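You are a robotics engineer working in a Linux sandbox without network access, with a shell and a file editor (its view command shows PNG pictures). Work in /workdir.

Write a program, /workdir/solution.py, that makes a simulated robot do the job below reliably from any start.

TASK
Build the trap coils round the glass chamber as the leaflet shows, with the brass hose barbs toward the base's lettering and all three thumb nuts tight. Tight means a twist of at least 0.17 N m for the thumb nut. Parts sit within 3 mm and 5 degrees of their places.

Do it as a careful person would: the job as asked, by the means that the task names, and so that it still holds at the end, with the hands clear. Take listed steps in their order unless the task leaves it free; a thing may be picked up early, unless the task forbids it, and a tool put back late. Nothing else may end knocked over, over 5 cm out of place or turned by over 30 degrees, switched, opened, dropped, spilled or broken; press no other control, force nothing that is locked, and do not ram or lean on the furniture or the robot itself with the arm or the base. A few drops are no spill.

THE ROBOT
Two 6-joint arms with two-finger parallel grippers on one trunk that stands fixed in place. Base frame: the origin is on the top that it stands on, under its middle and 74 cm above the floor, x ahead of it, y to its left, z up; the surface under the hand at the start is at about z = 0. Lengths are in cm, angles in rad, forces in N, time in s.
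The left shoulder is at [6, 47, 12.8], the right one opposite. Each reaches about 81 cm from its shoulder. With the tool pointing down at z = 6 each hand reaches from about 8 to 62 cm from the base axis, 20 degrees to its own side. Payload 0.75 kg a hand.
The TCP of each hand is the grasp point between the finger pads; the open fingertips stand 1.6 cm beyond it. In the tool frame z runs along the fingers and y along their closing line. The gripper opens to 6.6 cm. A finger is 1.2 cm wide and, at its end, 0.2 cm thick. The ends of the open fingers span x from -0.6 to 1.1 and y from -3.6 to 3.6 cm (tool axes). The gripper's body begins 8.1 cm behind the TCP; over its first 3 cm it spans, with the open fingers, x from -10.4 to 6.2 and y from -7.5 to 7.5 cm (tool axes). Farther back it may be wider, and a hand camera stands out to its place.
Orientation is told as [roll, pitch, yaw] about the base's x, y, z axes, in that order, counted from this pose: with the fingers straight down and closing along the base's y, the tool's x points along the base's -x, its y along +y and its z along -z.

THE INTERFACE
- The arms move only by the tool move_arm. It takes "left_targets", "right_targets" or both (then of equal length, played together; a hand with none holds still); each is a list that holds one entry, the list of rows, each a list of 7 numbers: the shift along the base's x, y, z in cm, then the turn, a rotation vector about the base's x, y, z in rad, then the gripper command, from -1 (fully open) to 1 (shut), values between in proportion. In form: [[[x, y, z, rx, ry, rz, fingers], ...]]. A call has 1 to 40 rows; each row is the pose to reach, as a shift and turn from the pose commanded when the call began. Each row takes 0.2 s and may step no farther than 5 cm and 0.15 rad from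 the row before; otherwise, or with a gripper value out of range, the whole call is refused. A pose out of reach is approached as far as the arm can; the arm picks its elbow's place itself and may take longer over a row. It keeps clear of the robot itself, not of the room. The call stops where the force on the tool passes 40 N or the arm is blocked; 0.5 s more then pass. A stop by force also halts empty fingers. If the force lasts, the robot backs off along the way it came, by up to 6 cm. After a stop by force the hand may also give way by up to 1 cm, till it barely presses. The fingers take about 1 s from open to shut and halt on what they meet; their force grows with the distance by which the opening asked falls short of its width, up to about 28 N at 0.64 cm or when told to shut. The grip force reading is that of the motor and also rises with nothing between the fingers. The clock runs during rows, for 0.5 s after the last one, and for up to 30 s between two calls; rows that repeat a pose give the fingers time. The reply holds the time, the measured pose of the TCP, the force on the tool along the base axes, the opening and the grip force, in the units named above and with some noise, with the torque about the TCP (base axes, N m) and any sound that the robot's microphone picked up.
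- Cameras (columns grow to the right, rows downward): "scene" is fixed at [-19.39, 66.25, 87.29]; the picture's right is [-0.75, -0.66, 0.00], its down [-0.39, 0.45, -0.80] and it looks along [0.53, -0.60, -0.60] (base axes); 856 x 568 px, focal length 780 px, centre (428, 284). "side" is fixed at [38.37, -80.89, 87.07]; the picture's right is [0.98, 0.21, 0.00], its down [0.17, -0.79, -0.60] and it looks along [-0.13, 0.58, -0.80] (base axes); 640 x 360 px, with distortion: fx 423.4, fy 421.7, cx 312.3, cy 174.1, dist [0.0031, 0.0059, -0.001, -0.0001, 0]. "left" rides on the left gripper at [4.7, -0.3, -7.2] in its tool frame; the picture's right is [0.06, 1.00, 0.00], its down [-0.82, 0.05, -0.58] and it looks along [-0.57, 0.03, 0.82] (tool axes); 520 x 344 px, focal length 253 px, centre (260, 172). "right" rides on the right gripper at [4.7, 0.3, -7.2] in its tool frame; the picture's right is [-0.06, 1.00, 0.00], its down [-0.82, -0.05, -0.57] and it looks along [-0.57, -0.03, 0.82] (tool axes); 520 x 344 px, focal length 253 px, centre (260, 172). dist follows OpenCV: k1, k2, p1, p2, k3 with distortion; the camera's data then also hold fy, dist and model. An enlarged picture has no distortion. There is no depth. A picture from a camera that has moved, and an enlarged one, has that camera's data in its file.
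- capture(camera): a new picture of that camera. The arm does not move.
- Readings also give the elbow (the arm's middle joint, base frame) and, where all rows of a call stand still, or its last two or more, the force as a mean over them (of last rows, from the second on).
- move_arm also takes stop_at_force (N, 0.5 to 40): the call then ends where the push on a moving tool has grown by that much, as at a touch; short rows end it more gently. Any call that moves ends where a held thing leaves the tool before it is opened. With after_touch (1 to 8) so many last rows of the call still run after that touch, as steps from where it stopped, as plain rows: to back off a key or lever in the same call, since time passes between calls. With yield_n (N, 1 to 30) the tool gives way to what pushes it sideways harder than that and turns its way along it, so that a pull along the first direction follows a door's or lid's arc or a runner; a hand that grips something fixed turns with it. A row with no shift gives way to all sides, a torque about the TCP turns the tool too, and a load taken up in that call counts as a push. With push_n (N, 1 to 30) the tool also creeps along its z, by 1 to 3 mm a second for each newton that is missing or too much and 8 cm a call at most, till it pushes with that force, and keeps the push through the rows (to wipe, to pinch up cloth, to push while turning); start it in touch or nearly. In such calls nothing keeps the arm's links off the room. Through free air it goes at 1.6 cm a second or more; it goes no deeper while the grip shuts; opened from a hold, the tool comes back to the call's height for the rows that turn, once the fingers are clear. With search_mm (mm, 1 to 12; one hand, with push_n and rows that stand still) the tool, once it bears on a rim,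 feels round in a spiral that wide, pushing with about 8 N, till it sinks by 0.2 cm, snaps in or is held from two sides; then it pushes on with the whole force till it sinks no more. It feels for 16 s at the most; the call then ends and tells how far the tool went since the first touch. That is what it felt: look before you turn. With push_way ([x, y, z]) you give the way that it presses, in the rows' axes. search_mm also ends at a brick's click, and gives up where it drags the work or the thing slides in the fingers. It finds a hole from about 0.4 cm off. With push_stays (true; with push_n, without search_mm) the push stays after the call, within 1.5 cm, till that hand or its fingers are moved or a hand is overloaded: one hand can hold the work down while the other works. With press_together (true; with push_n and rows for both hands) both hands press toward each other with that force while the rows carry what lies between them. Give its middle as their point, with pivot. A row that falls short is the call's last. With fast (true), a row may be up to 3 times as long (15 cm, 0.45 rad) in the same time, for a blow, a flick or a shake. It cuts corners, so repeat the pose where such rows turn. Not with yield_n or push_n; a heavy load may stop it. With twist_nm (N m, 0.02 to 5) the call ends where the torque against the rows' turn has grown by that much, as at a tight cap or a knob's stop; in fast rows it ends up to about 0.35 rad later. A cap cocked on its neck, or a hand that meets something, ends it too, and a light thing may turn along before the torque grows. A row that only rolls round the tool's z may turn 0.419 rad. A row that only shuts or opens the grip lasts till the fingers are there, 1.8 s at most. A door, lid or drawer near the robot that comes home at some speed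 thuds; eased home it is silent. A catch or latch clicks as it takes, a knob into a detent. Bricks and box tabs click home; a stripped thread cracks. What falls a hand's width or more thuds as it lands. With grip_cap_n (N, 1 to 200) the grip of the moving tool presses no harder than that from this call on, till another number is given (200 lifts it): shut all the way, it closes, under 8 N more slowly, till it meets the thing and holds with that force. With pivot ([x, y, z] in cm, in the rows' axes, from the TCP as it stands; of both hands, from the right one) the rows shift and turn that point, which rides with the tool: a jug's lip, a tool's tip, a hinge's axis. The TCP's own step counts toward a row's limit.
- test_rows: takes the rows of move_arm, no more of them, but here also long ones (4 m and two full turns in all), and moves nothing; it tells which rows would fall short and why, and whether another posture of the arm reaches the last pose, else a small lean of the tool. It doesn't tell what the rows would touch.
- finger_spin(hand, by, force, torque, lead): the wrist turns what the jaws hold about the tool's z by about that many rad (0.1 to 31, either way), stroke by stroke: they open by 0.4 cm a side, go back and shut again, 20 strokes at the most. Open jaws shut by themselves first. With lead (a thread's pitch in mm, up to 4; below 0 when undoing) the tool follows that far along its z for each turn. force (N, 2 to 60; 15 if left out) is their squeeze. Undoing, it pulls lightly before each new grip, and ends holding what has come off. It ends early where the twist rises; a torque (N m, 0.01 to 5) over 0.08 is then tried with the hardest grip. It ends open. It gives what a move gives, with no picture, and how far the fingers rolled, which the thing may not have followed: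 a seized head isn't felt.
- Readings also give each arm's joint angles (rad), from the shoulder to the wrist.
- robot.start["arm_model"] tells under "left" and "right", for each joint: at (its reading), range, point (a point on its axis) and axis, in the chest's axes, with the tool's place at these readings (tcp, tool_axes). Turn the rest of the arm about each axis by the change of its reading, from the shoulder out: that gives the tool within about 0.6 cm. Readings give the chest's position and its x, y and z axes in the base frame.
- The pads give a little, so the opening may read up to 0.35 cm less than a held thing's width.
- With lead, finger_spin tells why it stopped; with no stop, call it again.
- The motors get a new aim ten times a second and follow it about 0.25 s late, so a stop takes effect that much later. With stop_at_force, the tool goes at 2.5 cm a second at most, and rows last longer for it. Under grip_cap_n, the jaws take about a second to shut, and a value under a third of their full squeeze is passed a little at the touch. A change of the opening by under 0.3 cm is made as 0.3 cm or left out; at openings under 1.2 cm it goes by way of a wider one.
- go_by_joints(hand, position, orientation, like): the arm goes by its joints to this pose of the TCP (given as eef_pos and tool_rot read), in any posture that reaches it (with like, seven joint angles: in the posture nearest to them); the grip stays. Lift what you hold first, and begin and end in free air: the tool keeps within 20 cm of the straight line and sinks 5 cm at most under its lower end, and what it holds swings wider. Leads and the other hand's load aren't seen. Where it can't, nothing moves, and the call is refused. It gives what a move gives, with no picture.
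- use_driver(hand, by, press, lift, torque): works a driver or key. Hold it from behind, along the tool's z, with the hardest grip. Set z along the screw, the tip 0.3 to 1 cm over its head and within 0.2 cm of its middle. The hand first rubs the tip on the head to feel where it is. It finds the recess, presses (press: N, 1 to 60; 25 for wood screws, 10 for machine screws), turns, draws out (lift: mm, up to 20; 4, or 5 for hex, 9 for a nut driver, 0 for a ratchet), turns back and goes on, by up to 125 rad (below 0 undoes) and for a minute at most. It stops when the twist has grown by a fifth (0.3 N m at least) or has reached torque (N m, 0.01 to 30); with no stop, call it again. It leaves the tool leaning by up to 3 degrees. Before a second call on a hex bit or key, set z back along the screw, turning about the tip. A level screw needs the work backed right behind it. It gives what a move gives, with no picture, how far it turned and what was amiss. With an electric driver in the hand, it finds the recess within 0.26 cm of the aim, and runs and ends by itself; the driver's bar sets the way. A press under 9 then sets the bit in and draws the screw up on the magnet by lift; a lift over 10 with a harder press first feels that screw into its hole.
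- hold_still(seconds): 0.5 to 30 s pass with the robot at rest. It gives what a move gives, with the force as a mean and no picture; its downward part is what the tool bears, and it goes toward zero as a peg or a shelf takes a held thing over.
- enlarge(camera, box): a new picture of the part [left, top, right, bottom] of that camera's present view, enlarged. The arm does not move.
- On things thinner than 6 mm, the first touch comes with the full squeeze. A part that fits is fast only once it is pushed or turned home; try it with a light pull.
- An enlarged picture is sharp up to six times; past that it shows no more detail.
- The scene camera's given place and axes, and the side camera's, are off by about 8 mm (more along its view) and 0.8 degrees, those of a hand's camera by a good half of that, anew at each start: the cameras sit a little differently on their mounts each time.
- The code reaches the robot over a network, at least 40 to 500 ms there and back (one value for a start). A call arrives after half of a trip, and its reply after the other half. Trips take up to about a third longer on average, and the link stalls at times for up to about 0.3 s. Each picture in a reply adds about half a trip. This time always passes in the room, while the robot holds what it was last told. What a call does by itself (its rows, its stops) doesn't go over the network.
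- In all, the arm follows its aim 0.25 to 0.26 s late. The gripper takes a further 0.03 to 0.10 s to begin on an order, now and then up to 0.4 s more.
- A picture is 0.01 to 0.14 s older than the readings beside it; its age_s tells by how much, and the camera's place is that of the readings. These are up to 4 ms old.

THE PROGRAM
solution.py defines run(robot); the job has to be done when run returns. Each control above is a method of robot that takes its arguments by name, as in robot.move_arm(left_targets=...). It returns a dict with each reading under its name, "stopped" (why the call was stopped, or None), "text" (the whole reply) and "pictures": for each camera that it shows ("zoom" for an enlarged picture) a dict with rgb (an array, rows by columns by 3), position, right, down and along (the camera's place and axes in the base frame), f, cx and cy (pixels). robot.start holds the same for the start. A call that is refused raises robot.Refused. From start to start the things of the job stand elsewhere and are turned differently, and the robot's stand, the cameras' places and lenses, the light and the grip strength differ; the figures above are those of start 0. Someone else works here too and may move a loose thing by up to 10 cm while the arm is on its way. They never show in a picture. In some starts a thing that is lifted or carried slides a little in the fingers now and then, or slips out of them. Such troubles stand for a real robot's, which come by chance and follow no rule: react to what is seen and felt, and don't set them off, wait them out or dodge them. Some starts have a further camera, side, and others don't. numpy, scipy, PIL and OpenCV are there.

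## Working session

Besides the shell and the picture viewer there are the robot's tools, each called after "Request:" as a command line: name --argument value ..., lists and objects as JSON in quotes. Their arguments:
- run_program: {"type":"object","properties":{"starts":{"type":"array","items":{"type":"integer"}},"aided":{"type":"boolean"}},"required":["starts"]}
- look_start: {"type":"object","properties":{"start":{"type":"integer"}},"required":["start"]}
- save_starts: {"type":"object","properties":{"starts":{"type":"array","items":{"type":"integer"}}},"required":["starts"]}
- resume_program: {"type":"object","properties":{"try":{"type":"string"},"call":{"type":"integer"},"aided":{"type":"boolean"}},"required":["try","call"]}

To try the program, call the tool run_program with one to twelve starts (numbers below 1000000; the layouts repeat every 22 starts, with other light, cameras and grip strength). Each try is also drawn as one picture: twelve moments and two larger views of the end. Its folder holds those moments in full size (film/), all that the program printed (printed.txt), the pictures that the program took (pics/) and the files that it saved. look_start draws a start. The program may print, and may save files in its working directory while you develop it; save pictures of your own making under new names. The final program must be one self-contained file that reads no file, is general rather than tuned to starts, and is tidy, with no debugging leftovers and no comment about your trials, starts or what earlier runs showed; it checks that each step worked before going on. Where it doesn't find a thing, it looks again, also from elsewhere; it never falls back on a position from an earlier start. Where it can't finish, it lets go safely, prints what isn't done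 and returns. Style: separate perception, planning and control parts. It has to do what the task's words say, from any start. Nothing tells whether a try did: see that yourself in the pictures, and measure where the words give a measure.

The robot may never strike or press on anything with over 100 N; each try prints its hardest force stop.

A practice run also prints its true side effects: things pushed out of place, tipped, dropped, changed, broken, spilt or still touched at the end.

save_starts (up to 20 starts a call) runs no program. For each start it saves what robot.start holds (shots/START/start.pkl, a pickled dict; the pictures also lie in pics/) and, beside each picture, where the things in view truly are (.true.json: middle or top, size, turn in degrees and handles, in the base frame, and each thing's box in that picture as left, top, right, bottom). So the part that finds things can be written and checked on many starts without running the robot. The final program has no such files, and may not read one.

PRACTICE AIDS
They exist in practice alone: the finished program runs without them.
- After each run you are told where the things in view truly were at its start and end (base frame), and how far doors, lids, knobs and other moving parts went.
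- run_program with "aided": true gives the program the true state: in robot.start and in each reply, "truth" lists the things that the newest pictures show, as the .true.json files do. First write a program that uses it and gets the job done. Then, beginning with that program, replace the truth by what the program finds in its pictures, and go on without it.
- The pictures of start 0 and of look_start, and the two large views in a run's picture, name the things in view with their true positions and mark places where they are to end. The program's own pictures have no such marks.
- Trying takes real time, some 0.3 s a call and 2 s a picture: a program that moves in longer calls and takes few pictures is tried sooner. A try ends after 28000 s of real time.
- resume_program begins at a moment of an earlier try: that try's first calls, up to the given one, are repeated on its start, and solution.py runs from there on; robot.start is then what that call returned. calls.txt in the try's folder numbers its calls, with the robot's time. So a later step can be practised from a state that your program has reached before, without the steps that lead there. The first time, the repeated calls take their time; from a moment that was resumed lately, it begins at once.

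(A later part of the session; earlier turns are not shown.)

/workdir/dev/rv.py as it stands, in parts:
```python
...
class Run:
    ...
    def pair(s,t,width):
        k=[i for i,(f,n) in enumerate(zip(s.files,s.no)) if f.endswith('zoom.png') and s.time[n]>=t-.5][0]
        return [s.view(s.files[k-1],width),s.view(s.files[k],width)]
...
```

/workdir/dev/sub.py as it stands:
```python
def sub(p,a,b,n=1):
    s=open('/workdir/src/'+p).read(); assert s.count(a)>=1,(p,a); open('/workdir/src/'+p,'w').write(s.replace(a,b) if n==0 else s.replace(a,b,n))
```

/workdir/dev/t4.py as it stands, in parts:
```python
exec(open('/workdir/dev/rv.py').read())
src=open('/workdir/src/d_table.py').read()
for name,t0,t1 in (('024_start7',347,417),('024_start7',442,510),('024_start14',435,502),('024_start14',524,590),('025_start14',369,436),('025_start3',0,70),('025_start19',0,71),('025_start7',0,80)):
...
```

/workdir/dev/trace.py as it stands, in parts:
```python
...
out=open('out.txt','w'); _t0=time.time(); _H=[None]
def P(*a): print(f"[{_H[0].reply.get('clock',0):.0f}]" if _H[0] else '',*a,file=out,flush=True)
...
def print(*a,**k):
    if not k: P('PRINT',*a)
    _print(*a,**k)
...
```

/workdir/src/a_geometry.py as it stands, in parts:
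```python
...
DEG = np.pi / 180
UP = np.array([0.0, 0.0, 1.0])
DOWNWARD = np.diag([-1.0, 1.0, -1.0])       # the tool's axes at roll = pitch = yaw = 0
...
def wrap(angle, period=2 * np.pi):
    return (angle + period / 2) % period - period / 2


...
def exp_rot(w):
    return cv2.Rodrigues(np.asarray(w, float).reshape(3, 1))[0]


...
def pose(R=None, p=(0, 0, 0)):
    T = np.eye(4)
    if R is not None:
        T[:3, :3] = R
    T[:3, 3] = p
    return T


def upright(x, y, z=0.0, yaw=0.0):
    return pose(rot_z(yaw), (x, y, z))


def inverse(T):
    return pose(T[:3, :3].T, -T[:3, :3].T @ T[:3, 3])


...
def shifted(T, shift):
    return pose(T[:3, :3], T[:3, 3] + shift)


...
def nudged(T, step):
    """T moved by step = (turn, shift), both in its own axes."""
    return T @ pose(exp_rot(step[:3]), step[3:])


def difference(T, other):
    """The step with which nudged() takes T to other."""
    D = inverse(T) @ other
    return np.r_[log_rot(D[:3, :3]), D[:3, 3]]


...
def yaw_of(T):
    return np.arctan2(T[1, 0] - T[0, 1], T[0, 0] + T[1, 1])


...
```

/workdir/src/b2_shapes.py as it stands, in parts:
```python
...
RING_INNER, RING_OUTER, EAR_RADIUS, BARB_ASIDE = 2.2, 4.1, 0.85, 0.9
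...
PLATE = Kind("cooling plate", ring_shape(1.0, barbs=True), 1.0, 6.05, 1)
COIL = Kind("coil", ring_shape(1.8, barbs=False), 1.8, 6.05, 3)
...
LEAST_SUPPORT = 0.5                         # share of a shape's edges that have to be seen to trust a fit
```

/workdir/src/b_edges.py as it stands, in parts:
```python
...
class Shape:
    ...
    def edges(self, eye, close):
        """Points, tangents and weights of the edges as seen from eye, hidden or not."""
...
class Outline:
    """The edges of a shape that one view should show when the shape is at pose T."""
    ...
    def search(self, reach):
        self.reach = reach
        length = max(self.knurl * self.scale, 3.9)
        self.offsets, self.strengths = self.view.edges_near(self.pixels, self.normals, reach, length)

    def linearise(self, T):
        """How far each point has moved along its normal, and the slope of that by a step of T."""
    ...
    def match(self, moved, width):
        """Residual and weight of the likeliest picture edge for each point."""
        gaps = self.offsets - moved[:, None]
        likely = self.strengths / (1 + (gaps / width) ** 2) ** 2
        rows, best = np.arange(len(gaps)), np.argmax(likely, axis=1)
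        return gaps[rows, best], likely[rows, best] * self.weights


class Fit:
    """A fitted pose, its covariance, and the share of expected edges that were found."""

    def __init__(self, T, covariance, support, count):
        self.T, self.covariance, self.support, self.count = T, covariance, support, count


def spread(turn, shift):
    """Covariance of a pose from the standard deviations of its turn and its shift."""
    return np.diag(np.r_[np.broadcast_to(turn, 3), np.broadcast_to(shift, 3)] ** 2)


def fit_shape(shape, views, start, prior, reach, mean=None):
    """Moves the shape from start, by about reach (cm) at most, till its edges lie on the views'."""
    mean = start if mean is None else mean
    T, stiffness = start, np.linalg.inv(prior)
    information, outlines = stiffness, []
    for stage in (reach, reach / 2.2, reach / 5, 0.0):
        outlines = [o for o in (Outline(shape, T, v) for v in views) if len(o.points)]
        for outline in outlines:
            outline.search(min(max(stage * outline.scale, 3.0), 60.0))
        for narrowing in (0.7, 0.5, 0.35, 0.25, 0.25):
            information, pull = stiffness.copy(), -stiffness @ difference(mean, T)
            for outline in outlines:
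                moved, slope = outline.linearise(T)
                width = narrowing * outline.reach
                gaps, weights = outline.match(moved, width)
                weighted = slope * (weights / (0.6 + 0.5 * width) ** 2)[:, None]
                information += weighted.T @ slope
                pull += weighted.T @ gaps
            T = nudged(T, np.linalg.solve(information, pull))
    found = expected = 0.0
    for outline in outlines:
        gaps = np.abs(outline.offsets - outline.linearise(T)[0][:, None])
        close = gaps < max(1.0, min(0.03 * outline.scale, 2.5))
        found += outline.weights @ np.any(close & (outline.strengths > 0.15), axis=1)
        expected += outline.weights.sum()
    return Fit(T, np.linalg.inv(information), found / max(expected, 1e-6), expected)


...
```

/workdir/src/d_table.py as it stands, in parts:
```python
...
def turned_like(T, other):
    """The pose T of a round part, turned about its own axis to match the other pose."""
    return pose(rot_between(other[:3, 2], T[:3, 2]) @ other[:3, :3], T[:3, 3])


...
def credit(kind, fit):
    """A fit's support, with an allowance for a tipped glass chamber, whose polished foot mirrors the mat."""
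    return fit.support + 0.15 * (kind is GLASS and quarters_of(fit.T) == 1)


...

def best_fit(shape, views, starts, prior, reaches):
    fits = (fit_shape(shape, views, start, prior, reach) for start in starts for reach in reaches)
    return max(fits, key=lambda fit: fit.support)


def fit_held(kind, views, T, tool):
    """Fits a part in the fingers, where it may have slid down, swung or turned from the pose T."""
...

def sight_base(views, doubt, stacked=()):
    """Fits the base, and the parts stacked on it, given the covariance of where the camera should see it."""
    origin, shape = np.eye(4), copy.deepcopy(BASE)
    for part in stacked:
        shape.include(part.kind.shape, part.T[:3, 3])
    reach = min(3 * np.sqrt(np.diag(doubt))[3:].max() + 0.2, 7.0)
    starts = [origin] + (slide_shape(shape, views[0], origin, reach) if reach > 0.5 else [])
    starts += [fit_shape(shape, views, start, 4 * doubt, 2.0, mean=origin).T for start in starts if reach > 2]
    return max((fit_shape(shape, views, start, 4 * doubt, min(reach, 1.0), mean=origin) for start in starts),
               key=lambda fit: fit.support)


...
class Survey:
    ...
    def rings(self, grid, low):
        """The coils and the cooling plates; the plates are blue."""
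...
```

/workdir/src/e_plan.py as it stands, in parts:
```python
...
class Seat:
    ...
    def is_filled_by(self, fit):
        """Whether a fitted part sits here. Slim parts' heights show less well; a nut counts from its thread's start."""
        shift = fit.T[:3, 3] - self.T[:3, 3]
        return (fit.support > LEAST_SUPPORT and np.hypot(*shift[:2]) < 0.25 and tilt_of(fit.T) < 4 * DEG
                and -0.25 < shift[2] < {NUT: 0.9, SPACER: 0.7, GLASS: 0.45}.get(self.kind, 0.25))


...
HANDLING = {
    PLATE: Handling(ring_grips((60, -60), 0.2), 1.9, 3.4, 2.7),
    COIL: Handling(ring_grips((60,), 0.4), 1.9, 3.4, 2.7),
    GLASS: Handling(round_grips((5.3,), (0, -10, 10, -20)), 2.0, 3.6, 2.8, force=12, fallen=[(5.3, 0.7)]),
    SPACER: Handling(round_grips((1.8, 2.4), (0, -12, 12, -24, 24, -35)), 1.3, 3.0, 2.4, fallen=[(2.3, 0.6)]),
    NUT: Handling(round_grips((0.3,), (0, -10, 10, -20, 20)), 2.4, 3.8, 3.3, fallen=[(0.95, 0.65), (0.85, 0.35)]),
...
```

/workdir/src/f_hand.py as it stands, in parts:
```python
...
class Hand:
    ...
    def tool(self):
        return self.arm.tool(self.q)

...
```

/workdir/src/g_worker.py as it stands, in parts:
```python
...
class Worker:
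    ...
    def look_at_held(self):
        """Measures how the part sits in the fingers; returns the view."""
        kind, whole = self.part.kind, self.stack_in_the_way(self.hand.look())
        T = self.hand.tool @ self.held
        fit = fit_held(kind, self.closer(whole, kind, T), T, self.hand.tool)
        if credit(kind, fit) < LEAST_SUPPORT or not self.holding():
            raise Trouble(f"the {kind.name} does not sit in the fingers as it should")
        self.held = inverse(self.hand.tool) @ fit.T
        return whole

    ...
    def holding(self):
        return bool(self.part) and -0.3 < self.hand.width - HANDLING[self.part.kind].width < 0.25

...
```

View /tmp/m.png

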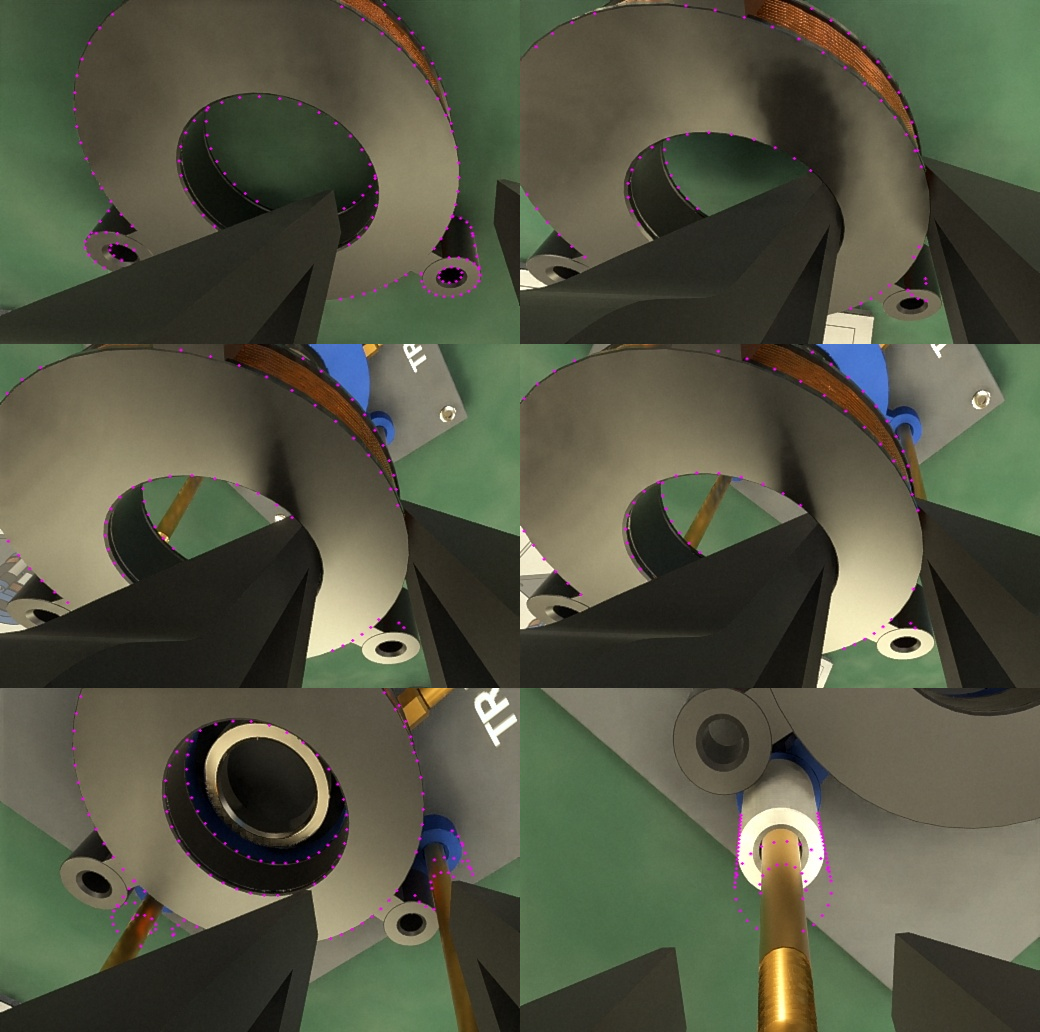

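```bash
cd /workdir && cat > dev/rings.py <<'EOF'
# collects every held / stacked fit of a ring from the dev logs
exec(open('/workdir/dev/rv.py').read())
def nums(s): return np.array([float(x) for x in re.findall(r'-?\d+\.?\d*',s)])
def events(name):
    ev=[];cur=None
    for l in open(f'/workdir/runs/{name}/out.txt'):
        m=re.match(r'\[(\d+)\] +(\S+)(.*)',l)
        if not m: continue
        t,w,rest=int(m[1]),m[2],m[3]
        if w=='TAKE':
            kind=PLATE if 'cooling' in rest else COIL if ' coil' in rest else None
            cur=kind and dict(run=name,side=rest.split()[0],kind=kind,lean=nums(rest.split('lean')[1])[0],pit=nums(rest.split('in tool')[1])[:3],end=nums(rest.split('end')[1])[:3],held=[],stacked=None)
            if cur: ev.append(cur)
        elif cur and w=='held': n=nums(rest); cur['held'].append((t,n[0],n[1],n[2:5],n[5:8],n[12]))
        elif cur and w=='stacked' and cur['stacked'] is None and len(cur['held'])>2: n=nums(rest); cur['stacked']=(t,n[0],n[1],n[5])
    return ev
names=[os.path.basename(d) for k in('030','032','034') for d in sorted(glob.glob(f'/workdir/runs/{k}_*'))]
ALL=[e for n in names for e in events(n)]
if __name__=='__main__' and len(sys.argv)>1 and sys.argv[1]=='list':
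    print(len(ALL))
    for kind in (COIL,PLATE):
        E=[e for e in ALL if e['kind'] is kind]
        print(kind.name,'held support pct',np.percentile([h[1] for e in E for h in e['held']],[0,5,25,50,75]),'count',np.percentile([h[2] for e in E for h in e['held']],[0,5,25,50,75]))
        print(' stacked',np.sort([e['stacked'][1] for e in E if e['stacked']])[:12])
    for e in ALL:
        if any(abs(h[3][2])>2 for h in e['held']): print(e['run'],e['kind'].name,e['lean'],e['pit'],[(h[0],float(h[1]),int(h[2]),float(h[3][2])) for h in e['held']],e['stacked'] and e['stacked'][1])
EOF
python3 dev/rings.py list
```

```text
155
coil held support pct [0.63 0.69 0.74 0.77 0.81] count [ 97.  145.6 184.  215.  246. ]
 stacked [0.54 0.7  0.7  0.73 0.74 0.74 0.74 0.75 0.75 0.75 0.75 0.75]
cooling plate held support pct [0.74 0.79 0.82 0.86 0.89] count [108.  178.4 210.5 252.  272.5]
 stacked [0.8  0.8  0.8  0.81 0.81 0.81 0.81 0.81 0.82 0.82 0.82 0.82]
030_start24 cooling plate 0.0 [0.25 3.15 1.8 ] [(679, 0.89, 243, 2.18), (688, 0.93, 243, -0.11), (696, 0.88, 246, 0.0)] 0.88
030_start29 cooling plate -12.0 [0.3  3.15 1.86] [(176, 0.87, 227, 2.37), (184, 0.86, 230, -0.11), (194, 0.8, 229, -0.18)] 0.85
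030_start29 coil -0.0 [ 0.25 -3.15  2.  ] [(703, 0.8, 252, -2.2), (712, 0.77, 254, -0.04), (720, 0.77, 254, -0.08)] 0.81
030_start31 cooling plate -12.0 [ 0.3  -3.15  1.86] [(187, 0.86, 252, -2.18), (197, 0.87, 227, 2.18), (207, 0.85, 227, -0.01)] 0.89
030_start33 coil -12.0 [0.35 3.15 2.05] [(212, 0.79, 188, 2.26), (218, 0.75, 185, 0.07), (224, 0.76, 186, -0.08)] 0.74
030_start33 coil 12.0 [0.15 3.15 2.05] [(458, 0.78, 252, -2.15), (465, 0.82, 249, 0.03), (476, 0.83, 245, 0.11)] 0.75
030_start36 cooling plate -12.0 [0.3  3.15 1.86] [(183, 0.86, 241, 2.26), (190, 0.83, 244, -0.17), (197, 0.8, 244, -0.06)] 0.84
030_start36 coil -12.0 [ 0.35 -3.15  2.05] [(236, 0.76, 215, -3.33), (244, 0.73, 215, 0.13), (256, 0.76, 214, -0.02)] 0.76
030_start36 cooling plate 0.0 [0.25 3.15 1.8 ] [(576, 0.88, 206, 2.04), (583, 0.89, 206, -0.07), (592, 0.87, 207, -0.04)] 0.87
030_start37 cooling plate -12.0 [0.3  3.15 1.86] [(188, 0.87, 284, 2.67), (195, 0.89, 285, 0.04), (202, 0.86, 283, -0.17)] 0.85
030_start38 coil -12.0 [ 0.35 -3.15  2.05] [(212, 0.69, 184, -2.13), (217, 0.75, 188, 0.17), (226, 0.74, 188, -0.02)] 0.78
030_start39 coil -12.0 [0.35 3.15 2.05] [(316, 0.78, 146, 2.49), (322, 0.76, 142, 0.1), (338, 0.77, 144, 0.18)] 0.78
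032_start18 cooling plate -0.0 [0.25 3.15 1.8 ] [(608, 0.81, 252, 3.26), (619, 0.85, 253, -0.12), (626, 0.86, 254, -0.01)] 0.82
032_start40 cooling plate -12.0 [0.3  3.15 1.86] [(172, 0.84, 267, 2.43), (180, 0.86, 266, 0.03), (187, 0.85, 269, -0.02)] 0.89
032_start40 coil -12.0 [ 0.35 -3.15  2.05] [(224, 0.76, 190, -2.38), (229, 0.78, 194, 0.03), (237, 0.76, 194, -0.0)] 0.78
032_start41 cooling plate -12.0 [0.3  3.15 1.86] [(160, 0.89, 284, 2.75), (166, 0.87, 284, 0.0), (174, 0.87, 285, -0.04)] 0.84
032_start41 coil 12.0 [ 0.15 -3.15  2.05] [(547, 0.79, 183, 4.06), (557, 0.79, 184, -0.12), (566, 0.84, 184, -0.01)] 0.8
032_start44 cooling plate -0.0 [0.25 3.15 1.8 ] [(736, 0.87, 185, 2.41), (743, 0.83, 186, 0.03), (753, 0.8, 186, -0.04)] 0.82
032_start45 cooling plate -12.0 [0.3  3.15 1.86] [(152, 0.88, 274, 3.58), (160, 0.9, 274, -0.05), (167, 0.88, 275, -0.26)] 0.82
032_start45 coil -12.0 [0.35 3.15 2.05] [(203, 0.75, 210, 3.58), (210, 0.72, 208, -0.06), (220, 0.75, 208, -0.01)] 0.81
032_start45 cooling plate 0.0 [0.25 3.15 1.8 ] [(511, 0.88, 269, 2.19), (518, 0.93, 268, -0.06), (525, 0.9, 267, -0.04)] 0.86
032_start52 coil -12.0 [ 0.35 -3.15  2.05] [(209, 0.71, 214, -3.29), (216, 0.78, 204, 0.16), (221, 0.74, 211, 0.23)] 0.77
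032_start55 cooling plate -12.0 [ 0.3  -3.15  1.86] [(340, 0.79, 167, -2.58), (346, 0.8, 167, -0.02), (358, 0.77, 169, 0.16)] 0.89
032_start55 coil -12.0 [0.35 3.15 2.05] [(400, 0.81, 119, 2.23), (406, 0.78, 118, 0.26), (415, 0.78, 119, -0.02)] 0.8
032_start55 coil 24.0 [ 0.04 -3.15  2.08] [(683, 0.69, 148, 7.37), (690, 0.76, 151, -3.12), (702, 0.82, 151, 0.03)] 0.8
032_start55 cooling plate -12.0 [0.3  3.15 1.86] [(733, 0.76, 125, 3.77), (740, 0.82, 125, -0.22), (754, 0.82, 125, -0.04)] 0.93
032_start57 cooling plate -12.0 [ 0.3  -3.15  1.86] [(166, 0.8, 237, -2.52), (172, 0.79, 237, 0.03), (182, 0.81, 237, 0.1)] 0.89
032_start57 coil -12.0 [ 0.35 -3.15  2.05] [(222, 0.71, 172, -2.79), (228, 0.75, 167, 0.06), (240, 0.77, 181, 0.28)] 0.77
032_start57 cooling plate 24.0 [ 0.12 -3.15  1.9 ] [(548, 0.86, 191, 3.93), (558, 0.88, 190, 0.08), (566, 0.88, 189, -0.02)] 0.83
034_start1111 cooling plate -12.0 [0.3  3.15 1.86] [(234, 0.85, 270, 2.21), (241, 0.86, 270, -0.12), (248, 0.86, 270, -0.35)] 0.81
034_start1111 coil -12.0 [0.35 3.15 2.05] [(291, 0.76, 215, 3.41), (298, 0.67, 215, -0.08), (308, 0.7, 214, -0.06)] 0.78
034_start1111 coil 12.0 [0.15 3.15 2.05] [(580, 0.75, 252, -2.57), (589, 0.75, 251, 0.13), (599, 0.76, 250, -0.09)] 0.81
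034_start1213 cooling plate -12.0 [0.3  3.15 1.86] [(248, 0.81, 261, 2.19), (254, 0.84, 261, 0.0), (261, 0.85, 262, -0.06)] 0.85
034_start1417 cooling plate -12.0 [0.3  3.15 1.86] [(174, 0.83, 246, 2.5), (183, 0.86, 236, -2.41), (193, 0.8, 236, -0.09)] 0.85
034_start1417 cooling plate 0.0 [0.25 3.15 1.8 ] [(494, 0.86, 242, 2.01), (504, 0.9, 246, -0.38), (510, 0.86, 247, -0.02)] 0.86
034_start1519 cooling plate -12.0 [0.3  3.15 1.86] [(161, 0.86, 275, 2.34), (169, 0.87, 275, -0.05), (176, 0.82, 274, -0.18)] 0.82
034_start1519 coil -12.0 [0.35 3.15 2.05] [(215, 0.73, 211, 3.17), (221, 0.7, 212, 0.05), (228, 0.7, 210, -0.12)] 0.82
034_start1621 coil 0.0 [0.25 3.15 2.  ] [(448, 0.83, 224, 1.96), (455, 0.81, 242, 2.52), (462, 0.82, 241, 0.15)] 0.82
034_start1723 cooling plate -12.0 [0.3  3.15 1.86] [(161, 0.85, 201, 2.34), (168, 0.81, 201, -0.09), (175, 0.82, 200, -0.42)] 0.86
034_start1723 coil -12.0 [ 0.35 -3.15  2.05] [(209, 0.75, 175, -2.91), (215, 0.79, 177, 0.3), (223, 0.78, 175, 0.2)] 0.81
034_start1723 coil 12.0 [ 0.15 -3.15  2.05] [(444, 0.71, 196, 3.95), (452, 0.81, 199, 0.15), (460, 0.81, 199, 0.05)] 0.75
034_start1723 cooling plate 0.0 [ 0.25 -3.15  1.8 ] [(493, 0.87, 224, -0.49), (502, 0.82, 201, 3.21), (510, 0.81, 201, -0.01)] 0.82
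034_start1825 cooling plate -12.0 [0.3  3.15 1.86] [(225, 0.92, 292, 2.95), (234, 0.83, 290, -0.48), (245, 0.81, 289, 0.02)] 0.86
034_start1825 coil -12.0 [ 0.35 -3.15  2.05] [(407, 0.66, 235, -2.97), (414, 0.71, 239, -0.12), (424, 0.7, 239, 0.25)] 0.77
034_start1825 cooling plate 0.0 [0.25 3.15 1.8 ] [(1010, 0.91, 287, 1.05), (1018, 0.89, 287, 4.16), (1028, 0.9, 287, 0.02)] 0.81
034_start1927 coil -12.0 [ 0.35 -3.15  2.05] [(304, 0.75, 192, -4.24), (313, 0.78, 192, 0.17), (321, 0.79, 192, -0.04)] 0.8
034_start1927 cooling plate 24.0 [ 0.12 -3.15  1.9 ] [(633, 0.87, 209, 3.21), (642, 0.84, 108, 0.18), (651, 0.87, 209, -0.09)] 0.84
034_start202 coil -12.0 [ 0.35 -3.15  2.05] [(258, 0.68, 120, 10.67), (267, 0.73, 106, 7.24), (275, 0.81, 107, -2.89)] 0.54
034_start2029 cooling plate -12.0 [0.3  3.15 1.86] [(154, 0.8, 207, 3.04), (160, 0.77, 207, -0.02), (170, 0.8, 207, -0.02)] 0.87
034_start2029 coil -12.0 [ 0.35 -3.15  2.05] [(207, 0.73, 160, -2.59), (212, 0.81, 155, 0.39), (218, 0.79, 155, 0.04)] 0.76
034_start606 cooling plate -12.0 [0.3  3.15 1.86] [(150, 0.83, 286, 2.58), (155, 0.83, 283, 0.0), (162, 0.84, 283, -0.03)] 0.84
034_start606 cooling plate 0.0 [0.25 3.15 1.8 ] [(764, 0.89, 268, 1.25), (771, 0.9, 275, 2.33), (782, 0.89, 275, 0.01)] 0.86
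```

```bash
cd /workdir && cat > dev/rings2.py <<'EOF'
# caches the views of all ring events
exec(open('/workdir/dev/rings.py').read())
_R={}
def load(e):
    k=(e['run'],e['side'])
    if k not in _R: _R[k]=Run(*k)
    r=_R[k]
    gs=[g for g in HANDLING[e['kind']].grips[0] if np.abs(inverse(g.T)[:3,3]-e['pit']).max()<.012]
    pairs=[]
    for h in e['held']:
        w,c=r.pair(h[0],h[5]); c.blockers=w.blockers
        pairs.append([w,c] if np.linalg.norm(difference(w.camera,c.camera)[3:])<.025 else [c])
    return r,gs,pairs
EOF
python3 - <<'EOF'
exec(open('/workdir/dev/rings2.py').read())
for run,t in (('034_start202',258),('032_start55',683)):
    e=[e for e in ALL if e['run']==run and e['held'] and e['held'][0][0]==t][0]
    r,gs,pairs=load(e); print(len(gs),[len(p) for p in pairs],[np.round(yaw_of(g.T@pose(DOWNWARD))/DEG) for g in gs])
    ims=[]
    vs=pairs[0]; tool=vs[-1].tool
    for g in gs:
        T=tool@inverse(g.T); f=fit_held(COIL,vs,T,tool); print('grip',f'{f.support:.2f}',int(f.count),difference(T,f.T)[:3]/DEG)
EOF
```

```text
7 [2, 2, 2] [np.float64(-30.0), np.float64(-42.0), np.float64(-18.0), np.float64(-50.0), np.float64(-10.0), np.float64(-58.0), np.float64(-2.0)]
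grip 0.50 174 [-1.26 -1.8  -0.78]
grip 0.74 166 [-1.5  -0.81  4.84]
grip 0.55 153 [-0.96 -2.11  1.67]
grip 0.74 166 [-1.55 -0.71 -3.16]
grip 0.54 152 [-0.77 -2.28  9.71]
grip 0.67 113 [-2.12 -0.16  2.14]
grip 0.50 160 [-0.66 -1.13  9.82]
7 [2, 2, 2] [np.float64(-30.0), np.float64(-42.0), np.float64(-18.0), np.float64(-50.0), np.float64(-10.0), np.float64(-58.0), np.float64(-2.0)]
grip 0.54 178 [-1.    0.79  8.23]
grip 0.67 147 [-1.67  1.22  7.33]
grip 0.50 176 [-1.15  0.26 -0.53]
grip 0.75 127 [-1.26  1.4   7.75]
grip 0.51 183 [-1.12  0.47  2.18]
grip 0.77 120 [-1.5   1.58  4.07]
grip 0.51 179 [-1.02 -0.14  6.2 ]
```

```bash
cd /workdir && cat > dev/rings3.py <<'EOF'
exec(open('/workdir/dev/rings2.py').read())
def ear_mask(P): return np.hypot(P[:,0],P[:,1])>RING_OUTER+.15
def ears(kind,views,T):
    fo=ex=0
    for v in views:
        o=Outline(kind.shape,T,v)
        if not len(o.points): continue
        o.search(3.0); ok=np.any((np.abs(o.offsets)<max(1.0,min(.03*o.scale,2.5)))&(o.strengths>.15),axis=1); m=ear_mask(o.points)
        fo+=o.weights[m]@ok[m]; ex+=o.weights[m].sum()
    return fo,ex
def planned(e,gs,pairs):
    if (e['run'],e['held'][0][0])==('034_start202',258): return gs[3]
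    tool=pairs[-1][-1].tool; dy=sum(h[3][2] for h in e['held'])*DEG
    return min(gs,key=lambda g:abs(wrap(yaw_of(tool@inverse(g.T))+dy,(360 if e['kind'] is PLATE else 120)*DEG)))
EOF
cat > /tmp/a.py <<'EOF'
exec(open('/workdir/dev/rings3.py').read())
rows=[]
for i,e in enumerate(ALL):
    if not e['stacked'] or i%2!=int(sys.argv[1]): continue
    r,gs,pairs=load(e); g=planned(e,gs,pairs); held=inverse(g.T); kind=e['kind']; out=[]
    for vs,h in zip(pairs,e['held']):
        tool=vs[-1].tool; T=tool@held@upright(0,0,0,h[3][2]*DEG*(abs(h[3][2])<6)); f=fit_held(kind,vs,T,tool); held=inverse(tool)@f.T
        out.append((f.support,f.count,*ears(kind,vs,f.T),wrap(yaw_of(f.T),120*DEG)/DEG,held))
    rows.append((i,g.T,out))
    print(i,e['run'],kind.name[:4],e['lean'],round(yaw_of(g.T@pose(DOWNWARD))/DEG),' | '.join(f'{s:.2f}/{c:.0f} ears {a:.0f}/{b:.0f}' for s,c,a,b,_,_ in out),f'yaw end {out[-1][4]:.1f}',flush=True)
pickle.dump(rows,open(f'/tmp/ringref{sys.argv[1]}.pkl','wb'))
EOF
export OMP_NUM_THREADS=1 OPENBLAS_NUM_THREADS=1; time (python3 /tmp/a.py 0 > /tmp/a0.txt & python3 /tmp/a.py 1 > /tmp/a1.txt; wait); cat /tmp/a0.txt /tmp/a1.txt | awk '{split($8,a,"/"); print a[1], $0}' | sort -n | cut -d' ' -f2- | head -24; echo; cat /tmp/a0.txt /tmp/a1.txt | awk '($NF>1.5||$NF<-1.5)'; wc -l /tmp/a?.txt
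```

```text
32 030_start34 coil -12.0 -50 0.65/77 ears 2/13 | 0.69/185 ears 35/59 | 0.70/180 ears 32/52 yaw end 0.1
94 032_start55 coil 24.0 -42 0.67/147 ears 11/32 | 0.77/151 ears 28/38 | 0.82/151 ears 33/38 yaw end -0.2
5 030_start25 coil -12.0 -50 0.73/159 ears 20/31 | 0.79/156 ears 21/30 | 0.78/156 ears 23/30 yaw end -0.2
97 032_start57 coil -12.0 -50 0.72/170 ears 26/42 | 0.75/168 ears 32/42 | 0.78/182 ears 39/52 yaw end 0.1
1 030_start24 coil -12.0 -50 0.80/159 ears 28/36 | 0.76/158 ears 23/34 | 0.79/157 ears 23/34 yaw end 0.2
147 034_start2029 coil -12.0 -50 0.74/162 ears 28/42 | 0.80/156 ears 32/40 | 0.79/156 ears 30/40 yaw end -0.1
119 034_start1417 coil -12.0 -50 0.69/174 ears 29/42 | 0.74/172 ears 25/41 | 0.74/170 ears 28/40 yaw end -0.1
93 032_start55 coil -12.0 170 0.85/118 ears 31/41 | 0.78/119 ears 28/42 | 0.76/119 ears 28/42 yaw end -0.2
19 030_start29 coil -12.0 170 0.77/163 ears 33/40 | 0.74/162 ears 23/42 | 0.76/162 ears 24/42 yaw end 0.1
95 032_start55 cool -12.0 10 0.76/125 ears 33/41 | 0.82/125 ears 32/41 | 0.82/125 ears 35/41 yaw end -0.3
70 032_start44 coil -12.0 170 0.76/144 ears 34/43 | 0.75/145 ears 26/43 | 0.77/145 ears 27/43 yaw end -0.2
101 032_start60 coil -12.0 -50 0.74/176 ears 35/50 | 0.78/176 ears 41/52 | 0.78/175 ears 41/50 yaw end 0.2
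24 030_start31 coil -12.0 -50 0.77/175 ears 38/48 | 0.74/173 ears 36/48 | 0.77/170 ears 32/43 yaw end 0.2
44 030_start38 coil -12.0 -50 0.68/185 ears 38/57 | 0.76/188 ears 40/56 | 0.76/185 ears 40/56 yaw end 0.2
49 030_start39 coil -12.0 170 0.80/146 ears 38/53 | 0.76/143 ears 36/52 | 0.76/144 ears 35/52 yaw end 0.1
131 034_start1723 coil -12.0 -50 0.75/176 ears 40/55 | 0.79/178 ears 39/55 | 0.78/176 ears 40/55 yaw end 0.2
88 032_start54 coil -12.0 -50 0.76/183 ears 41/55 | 0.75/184 ears 39/54 | 0.72/184 ears 39/54 yaw end -0.1
145 034_start202 coil -12.0 -50 0.74/166 ears 42/64 | 0.73/166 ears 44/64 | 0.75/166 ears 46/64 yaw end -21.0
67 032_start41 coil 12.0 -50 0.79/184 ears 42/50 | 0.80/185 ears 34/52 | 0.84/185 ears 40/52 yaw end 0.2
115 034_start1315 coil -12.0 170 0.68/214 ears 43/80 | 0.64/211 ears 38/82 | 0.65/214 ears 40/81 yaw end 0.1
111 034_start1213 coil -12.0 -50 0.70/191 ears 45/64 | 0.77/192 ears 54/67 | 0.76/192 ears 52/65 yaw end 0.2
28 030_start33 coil -12.0 170 0.79/188 ears 45/58 | 0.75/185 ears 33/57 | 0.76/187 ears 38/57 yaw end -0.1
61 032_start40 coil -12.0 -50 0.77/190 ears 45/62 | 0.77/194 ears 46/64 | 0.76/194 ears 44/62 yaw end 0.1
141 034_start1927 coil -12.0 -50 0.77/189 ears 47/64 | 0.78/192 ears 42/62 | 0.79/193 ears 46/64 yaw end 0.3

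145 034_start202 coil -12.0 -50 0.74/166 ears 42/64 | 0.73/166 ears 44/64 | 0.75/166 ears 46/64 yaw end -21.0
   71 /tmp/a0.txt
   71 /tmp/a1.txt
  142 total
real	2m50.308s
user	5m34.720s
sys	0m0.931s
```

```bash
cd /workdir && cat > /tmp/e.py <<'EOF'
exec(open('/workdir/dev/sub.py').read())
sub('b_edges.py','''    """A fitted pose, its covariance, and the share of expected edges that were found."""

    def __init__(self, T, covariance, support, count):
        self.T, self.covariance, self.support, self.count = T, covariance, support, count
''','''    """A fitted pose, its covariance, and which of the edge points that should show were found.

    The support is the share of those that were found. The evidence counts them instead, less what
    chance would give, so that a pose gains nothing by hiding edges.
    """

    def __init__(self, T, covariance, outlines):
        self.T, self.covariance = T, covariance
        self.points = np.vstack([np.zeros((0, 3))] + [outline.points for outline in outlines])
        self.weights = np.concatenate([[]] + [outline.weights for outline in outlines])
        self.found = np.concatenate([[]] + [outline.found(T) for outline in outlines]) * self.weights
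        self.count = self.weights.sum()
        self.support = self.found.sum() / max(self.count, 1e-6)
        self.evidence = self.found.sum() - self.count / 3
''')
sub('b_edges.py','''        return gaps[rows, best], likely[rows, best] * self.weights
''','''        return gaps[rows, best], likely[rows, best] * self.weights

    def found(self, T):
        """Which points lie on an edge of the picture when the shape is at the pose T."""
        gaps = np.abs(self.offsets - self.linearise(T)[0][:, None])
        return np.any((gaps < max(1.0, min(0.03 * self.scale, 2.5))) & (self.strengths > 0.15), axis=1)
''')
sub('b_edges.py','''    found = expected = 0.0
    for outline in outlines:
        gaps = np.abs(outline.offsets - outline.linearise(T)[0][:, None])
        close = gaps < max(1.0, min(0.03 * outline.scale, 2.5))
        found += outline.weights @ np.any(close & (outline.strengths > 0.15), axis=1)
        expected += outline.weights.sum()
    return Fit(T, np.linalg.inv(information), found / max(expected, 1e-6), expected)
''','''    return Fit(T, np.linalg.inv(information), outlines)
''')
s=open('/workdir/src/d_table.py').read()
a=s.index('def best_fit('); b=s.index('def sight_base(')
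s=s[:a]+'''def best_of(kind, fits):
    return max(fits, key=lambda fit: fit.evidence if kind.ring else fit.support)


def best_fit(kind, views, starts, prior, reaches):
    return best_of(kind, (fit_shape(kind.shape, views, start, prior, reach) for start in starts for reach in reaches))


def is_sure(kind, fit):
    """Whether a close view's fit can be trusted. A ring's rims fit at any turn, so its ears have to show too."""
    ears = np.hypot(*fit.points[:, :2].T) > RING_OUTER + 0.15
    ears_show = fit.found[ears].sum() > max(0.4 * fit.weights[ears].sum(), 0.07 * fit.count)
    return credit(kind, fit) > LEAST_SUPPORT and (ears_show or not kind.ring)


def fit_held(kind, views, T, tool):
    """Fits a part in the fingers, where it may have slid down, swung or turned from the pose T."""
    prior = spread([0.06, 0.06, 0.06 if kind.ring else 0.001], 0.3)
    pads = tool @ upright(0, 0, 1.0)
    swings = [pads @ pose(exp_rot(np.array(turn) * DEG)) @ inverse(pads)
              for turn in ((0, 0, 0), (0, -3, 0), (0, 3, 0), (-2, 0, 0), (2, 0, 0))]
    starts = [swing @ T for swing in swings] + [shifted(T, -drop * UP) for drop in (0.3, 0.6, 0.9)]
    best = best_fit(kind, views, starts, prior, (0.12, 0.35))
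    if kind.ring:
        turns = [turned_like(best.T, T) @ upright(0, 0, 0, angle) for angle in np.arange(-10, 11, 2) * DEG]
        best = best_of(kind, [best, best_fit(kind, views, turns, prior, (0.15,))])
    starts = [swing @ shifted(best.T, -drop * UP) for swing in swings for drop in (0, 0.3)]
    return best_of(kind, [best, best_fit(kind, views, starts, prior, (0.15,))])


def fit_stacked(kind, views, T, lifts):
    """Fits a part that is on the rods or in the socket, about so far above the pose T."""
    prior = spread([0.03, 0.03, 0.01 if kind.ring else 0.001], [0.08, 0.08, 0.5])
    return best_fit(kind, views, [shifted(T, lift * UP) for lift in lifts], prior, (0.12, 0.3))


'''+s[b:]
open('/workdir/src/d_table.py','w').write(s)
sub('g_worker.py','''        if credit(kind, fit) < LEAST_SUPPORT or not self.holding():''','''        if not is_sure(kind, fit) or not self.holding():''')
sub('e_plan.py','''        return (fit.support > LEAST_SUPPORT and np.hypot''','''        return (is_sure(self.kind, fit) and np.hypot''')
EOF
python3 /tmp/e.py; grep -n "Fit(" src/*.py dev/*.py
cat > /tmp/b.py <<'EOF'
exec(open('/workdir/dev/rings3.py').read())
rng=np.random.default_rng(1)
ref=sorted(sum((pickle.load(open(f'/tmp/ringref{k}.pkl','rb')) for k in (0,1)),[]),key=lambda r:r[0])
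ref=[r for r in ref if r[2][2][3]<70 or r[0]%6==0]
def earsf(f):
    m=ear_mask(f.points); return f.found[m].sum(),f.weights[m].sum()
for i,gT,out in ref[int(sys.argv[1])::2]:
    e=ALL[i]; r,gs,pairs=load(e); kind=e['kind']; res=[]
    for k in (0,0,1,2):
        vs=pairs[k]; tool=vs[-1].tool; good=tool@out[2][5]
        if k==0: T=tool@inverse(gT)@pose(exp_rot(rng.normal(0,.7*DEG,3)),rng.normal(0,.05,3))
        else: T=nudged(good,np.r_[rng.normal(0,1*DEG,2),rng.normal(0,2.5*DEG),rng.normal(0,.1,3)])
        f=fit_held(kind,vs,T,tool); a,b=earsf(f)
        res.append(f'{difference(good,f.T)[2]/DEG:5.1f} {f.support:.2f}/{f.count:.0f} {a:.0f}/{b:.0f}{"" if is_sure(kind,f) else " UNSURE"}')
    print(i,e['run'],kind.name[:4],e['lean'],' | '.join(res),flush=True)
EOF
export OMP_NUM_THREADS=1 OPENBLAS_NUM_THREADS=1; time (python3 /tmp/b.py 0 > /tmp/b0.txt & python3 /tmp/b.py 1 > /tmp/b1.txt; wait); sort -n /tmp/b?.txt
```

```text
src/b_edges.py:261:    return Fit(T, np.linalg.inv(information), outlines)
0 030_start24 cool -12.0   0.0 0.84/241 93/112 |   0.0 0.84/241 93/112 |   0.0 0.84/241 90/112 |   0.0 0.82/241 87/112
1 030_start24 coil -12.0  -0.2 0.79/159 28/36 |  -0.4 0.80/161 22/34 |  -0.1 0.78/158 23/34 |   0.0 0.77/162 24/33
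5 030_start25 coil -12.0   0.2 0.73/163 24/35 |   0.2 0.72/159 20/31 |   0.1 0.78/156 21/30 |   0.0 0.78/156 23/30
6 030_start25 coil 0.0   0.3 0.82/246 90/119 |   0.3 0.82/246 91/120 |  -0.0 0.79/245 96/119 |  -0.0 0.80/246 97/118
10 030_start26 coil -12.0   0.2 0.81/194 50/63 |   0.2 0.82/194 50/63 |   0.0 0.81/191 50/61 |  -0.0 0.83/188 49/59
12 030_start26 cool 0.0  -0.1 0.93/204 88/94 |  -0.1 0.93/204 87/94 |  -0.1 0.94/203 87/94 |  -0.0 0.87/205 83/95
19 030_start29 coil -12.0  -0.9 0.77/163 33/40 |  -0.9 0.77/163 33/40 |   0.0 0.74/162 23/42 |  -0.0 0.76/162 24/42
24 030_start31 coil -12.0  -0.0 0.78/174 39/47 |  -0.0 0.77/175 38/48 |  -0.5 0.76/181 38/51 |   0.0 0.77/172 32/43
28 030_start33 coil -12.0   0.0 0.79/189 45/58 |   0.0 0.79/189 44/58 |   0.1 0.74/185 32/57 |  -0.0 0.77/188 39/58
30 030_start33 cool 0.0  -0.0 0.92/272 132/135 |  -0.0 0.92/272 132/135 |  -0.0 0.93/271 130/134 |  -0.0 0.90/271 121/134
32 030_start34 coil -12.0  -0.0 0.65/94 18/30 |  -0.4 0.64/95 17/32 |   0.1 0.69/185 35/59 |  -0.0 0.72/184 36/56
36 030_start36 coil -12.0  -0.4 0.76/216 62/86 |  -0.4 0.76/216 62/86 |  -0.1 0.76/217 64/87 |  -0.3 0.76/215 63/85
42 030_start37 cool -0.0  -0.0 0.93/284 132/140 |  -0.0 0.93/284 132/140 |  -0.0 0.94/286 135/142 |  -0.0 0.92/286 134/142
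44 030_start38 coil -12.0  -0.1 0.69/185 40/57 |  -0.1 0.70/185 40/57 |   0.0 0.75/188 40/56 |   0.0 0.75/188 42/56
49 030_start39 coil -12.0  -0.2 0.79/147 37/52 |  -0.3 0.77/146 37/52 |  -0.1 0.76/144 36/52 |  -0.0 0.76/144 37/52
54 032_start18 coil 12.0  -0.1 0.85/242 89/113 |  -0.1 0.85/243 89/113 |   0.1 0.74/242 87/113 |   0.4 0.76/242 88/113
60 032_start40 cool -12.0  -0.0 0.84/268 118/131 |  -0.0 0.85/268 118/131 |   0.0 0.86/269 118/131 |   0.0 0.85/269 116/131
61 032_start40 coil -12.0  -0.0 0.76/190 45/62 |  -0.0 0.76/190 45/62 |  -0.1 0.76/196 48/66 |  -0.0 0.76/194 47/64
67 032_start41 coil 12.0   0.1 0.79/184 42/50 |   0.1 0.79/184 42/50 |   0.0 0.79/185 35/52 |   0.0 0.83/185 40/52
70 032_start44 coil -12.0  -0.1 0.76/143 35/43 |  -0.1 0.75/143 34/43 |   0.0 0.74/145 26/43 |  -0.0 0.76/145 29/43
72 032_start44 cool -0.0  -0.0 0.86/187 67/78 |  -0.0 0.86/187 67/78 |   0.0 0.83/187 63/78 |  -0.0 0.80/187 61/78
78 032_start50 coil -12.0  -0.3 0.71/213 60/88 |  -0.3 0.72/213 58/86 |  -0.0 0.77/215 67/85 |  -0.0 0.74/215 62/85
84 032_start52 coil -0.0  -0.1 0.84/265 121/138 |  -0.1 0.84/264 120/137 |   0.0 0.85/267 117/137 |  -0.0 0.85/266 116/139
88 032_start54 coil -12.0  -0.2 0.78/185 41/55 |  -0.2 0.78/185 41/55 |  -0.1 0.76/184 41/54 |  -0.0 0.71/184 36/54
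90 032_start54 cool 0.0   0.0 0.92/260 112/118 |   0.0 0.91/260 112/118 |   0.0 0.89/262 109/121 |  -0.0 0.84/262 101/121
93 032_start55 coil -12.0  -0.4 0.87/117 32/40 |  -0.3 0.85/119 32/41 |   0.0 0.78/118 28/41 |  -0.0 0.76/119 28/42
94 032_start55 coil 24.0  -0.3 0.71/152 25/38 |  -0.2 0.72/152 25/38 |  -0.0 0.76/151 28/38 |   0.0 0.81/151 33/38
95 032_start55 cool -12.0   0.3 0.77/125 34/41 |   0.3 0.78/125 35/41 |   0.1 0.82/125 32/41 |   0.0 0.82/125 35/41
96 032_start57 cool -12.0  -0.1 0.80/237 87/107 |  -0.1 0.80/237 87/107 |  -0.1 0.80/237 90/107 |   0.0 0.81/237 90/107
97 032_start57 coil -12.0  -0.2 0.71/179 31/51 |  -0.2 0.72/173 29/45 |  -0.3 0.74/168 30/42 |  -0.0 0.79/182 39/52
99 032_start57 cool 24.0  -0.0 0.86/191 54/67 |  -0.1 0.85/193 55/69 |   0.0 0.89/190 55/66 |  -0.0 0.88/189 52/65
101 032_start60 coil -12.0  -0.0 0.74/176 36/50 |  -0.0 0.74/176 37/50 |  -0.5 0.75/183 41/55 |   0.0 0.77/175 40/50
102 032_start60 coil 0.0   0.2 0.88/240 100/112 |   0.2 0.89/239 101/111 |   0.2 0.85/239 98/112 |   0.0 0.85/238 94/111
108 034_start1111 cool 0.0   0.1 0.93/270 123/129 |   0.1 0.93/270 123/129 |   0.0 0.92/271 119/129 |   0.0 0.90/271 114/129
111 034_start1213 coil -12.0  -0.4 0.70/190 44/63 |  -0.4 0.70/198 48/71 |  -0.3 0.76/196 56/69 |   0.0 0.75/192 50/65
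114 034_start1315 cool -12.0   0.2 0.82/281 119/140 |   0.2 0.82/281 119/140 |   0.2 0.83/283 118/142 |   0.0 0.79/282 112/141
119 034_start1417 coil -12.0  -0.0 0.69/173 29/42 |   0.1 0.69/175 30/43 |  -0.0 0.74/173 25/41 |  -0.0 0.74/170 28/40
120 034_start1417 coil 24.0  -0.2 0.82/231 98/117 |  -0.2 0.82/231 97/117 |  -0.5 0.81/233 94/118 |   0.0 0.81/228 98/116
126 034_start1621 cool -12.0   0.0 0.82/272 114/130 |   0.0 0.81/272 113/130 |   0.0 0.83/273 113/131 |  -0.0 0.82/272 106/130
131 034_start1723 coil -12.0  -0.5 0.75/176 40/55 |  -0.5 0.74/176 40/55 |  -0.2 0.78/178 39/55 |  -0.0 0.78/176 40/55
132 034_start1723 coil 12.0   0.0 0.71/198 67/92 |   0.0 0.71/198 66/92 |   0.2 0.81/200 79/94 |   0.2 0.79/200 78/94
138 034_start1825 cool 0.0  -4.2 0.91/287 138/144 |  -4.2 0.91/287 138/144 |  -0.0 0.89/287 132/146 |  -0.0 0.90/287 133/146
141 034_start1927 coil -12.0  -0.1 0.77/193 47/64 |  -0.1 0.77/193 47/64 |   0.0 0.78/193 45/64 |  -0.0 0.79/193 45/64
144 034_start202 cool -12.0   0.3 0.77/178 73/86 |  -0.0 0.80/174 70/84 |   0.3 0.78/181 67/86 |  -0.4 0.77/168 60/76
145 034_start202 coil -12.0  -0.1 0.74/166 42/64 |  -0.1 0.74/166 43/64 |   0.6 0.75/164 44/64 |  -0.1 0.74/169 48/64
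147 034_start2029 coil -12.0  -0.4 0.73/160 29/42 |  13.9 0.77/126 2/6 UNSURE |  -0.5 0.76/162 29/42 |  -0.5 0.71/161 27/42
150 034_start606 cool -12.0   0.0 0.82/285 120/143 |   0.0 0.82/286 121/144 |   0.0 0.83/283 118/143 |  -0.0 0.84/283 124/143
real	1m17.188s
user	2m29.314s
sys	0m0.356s
```

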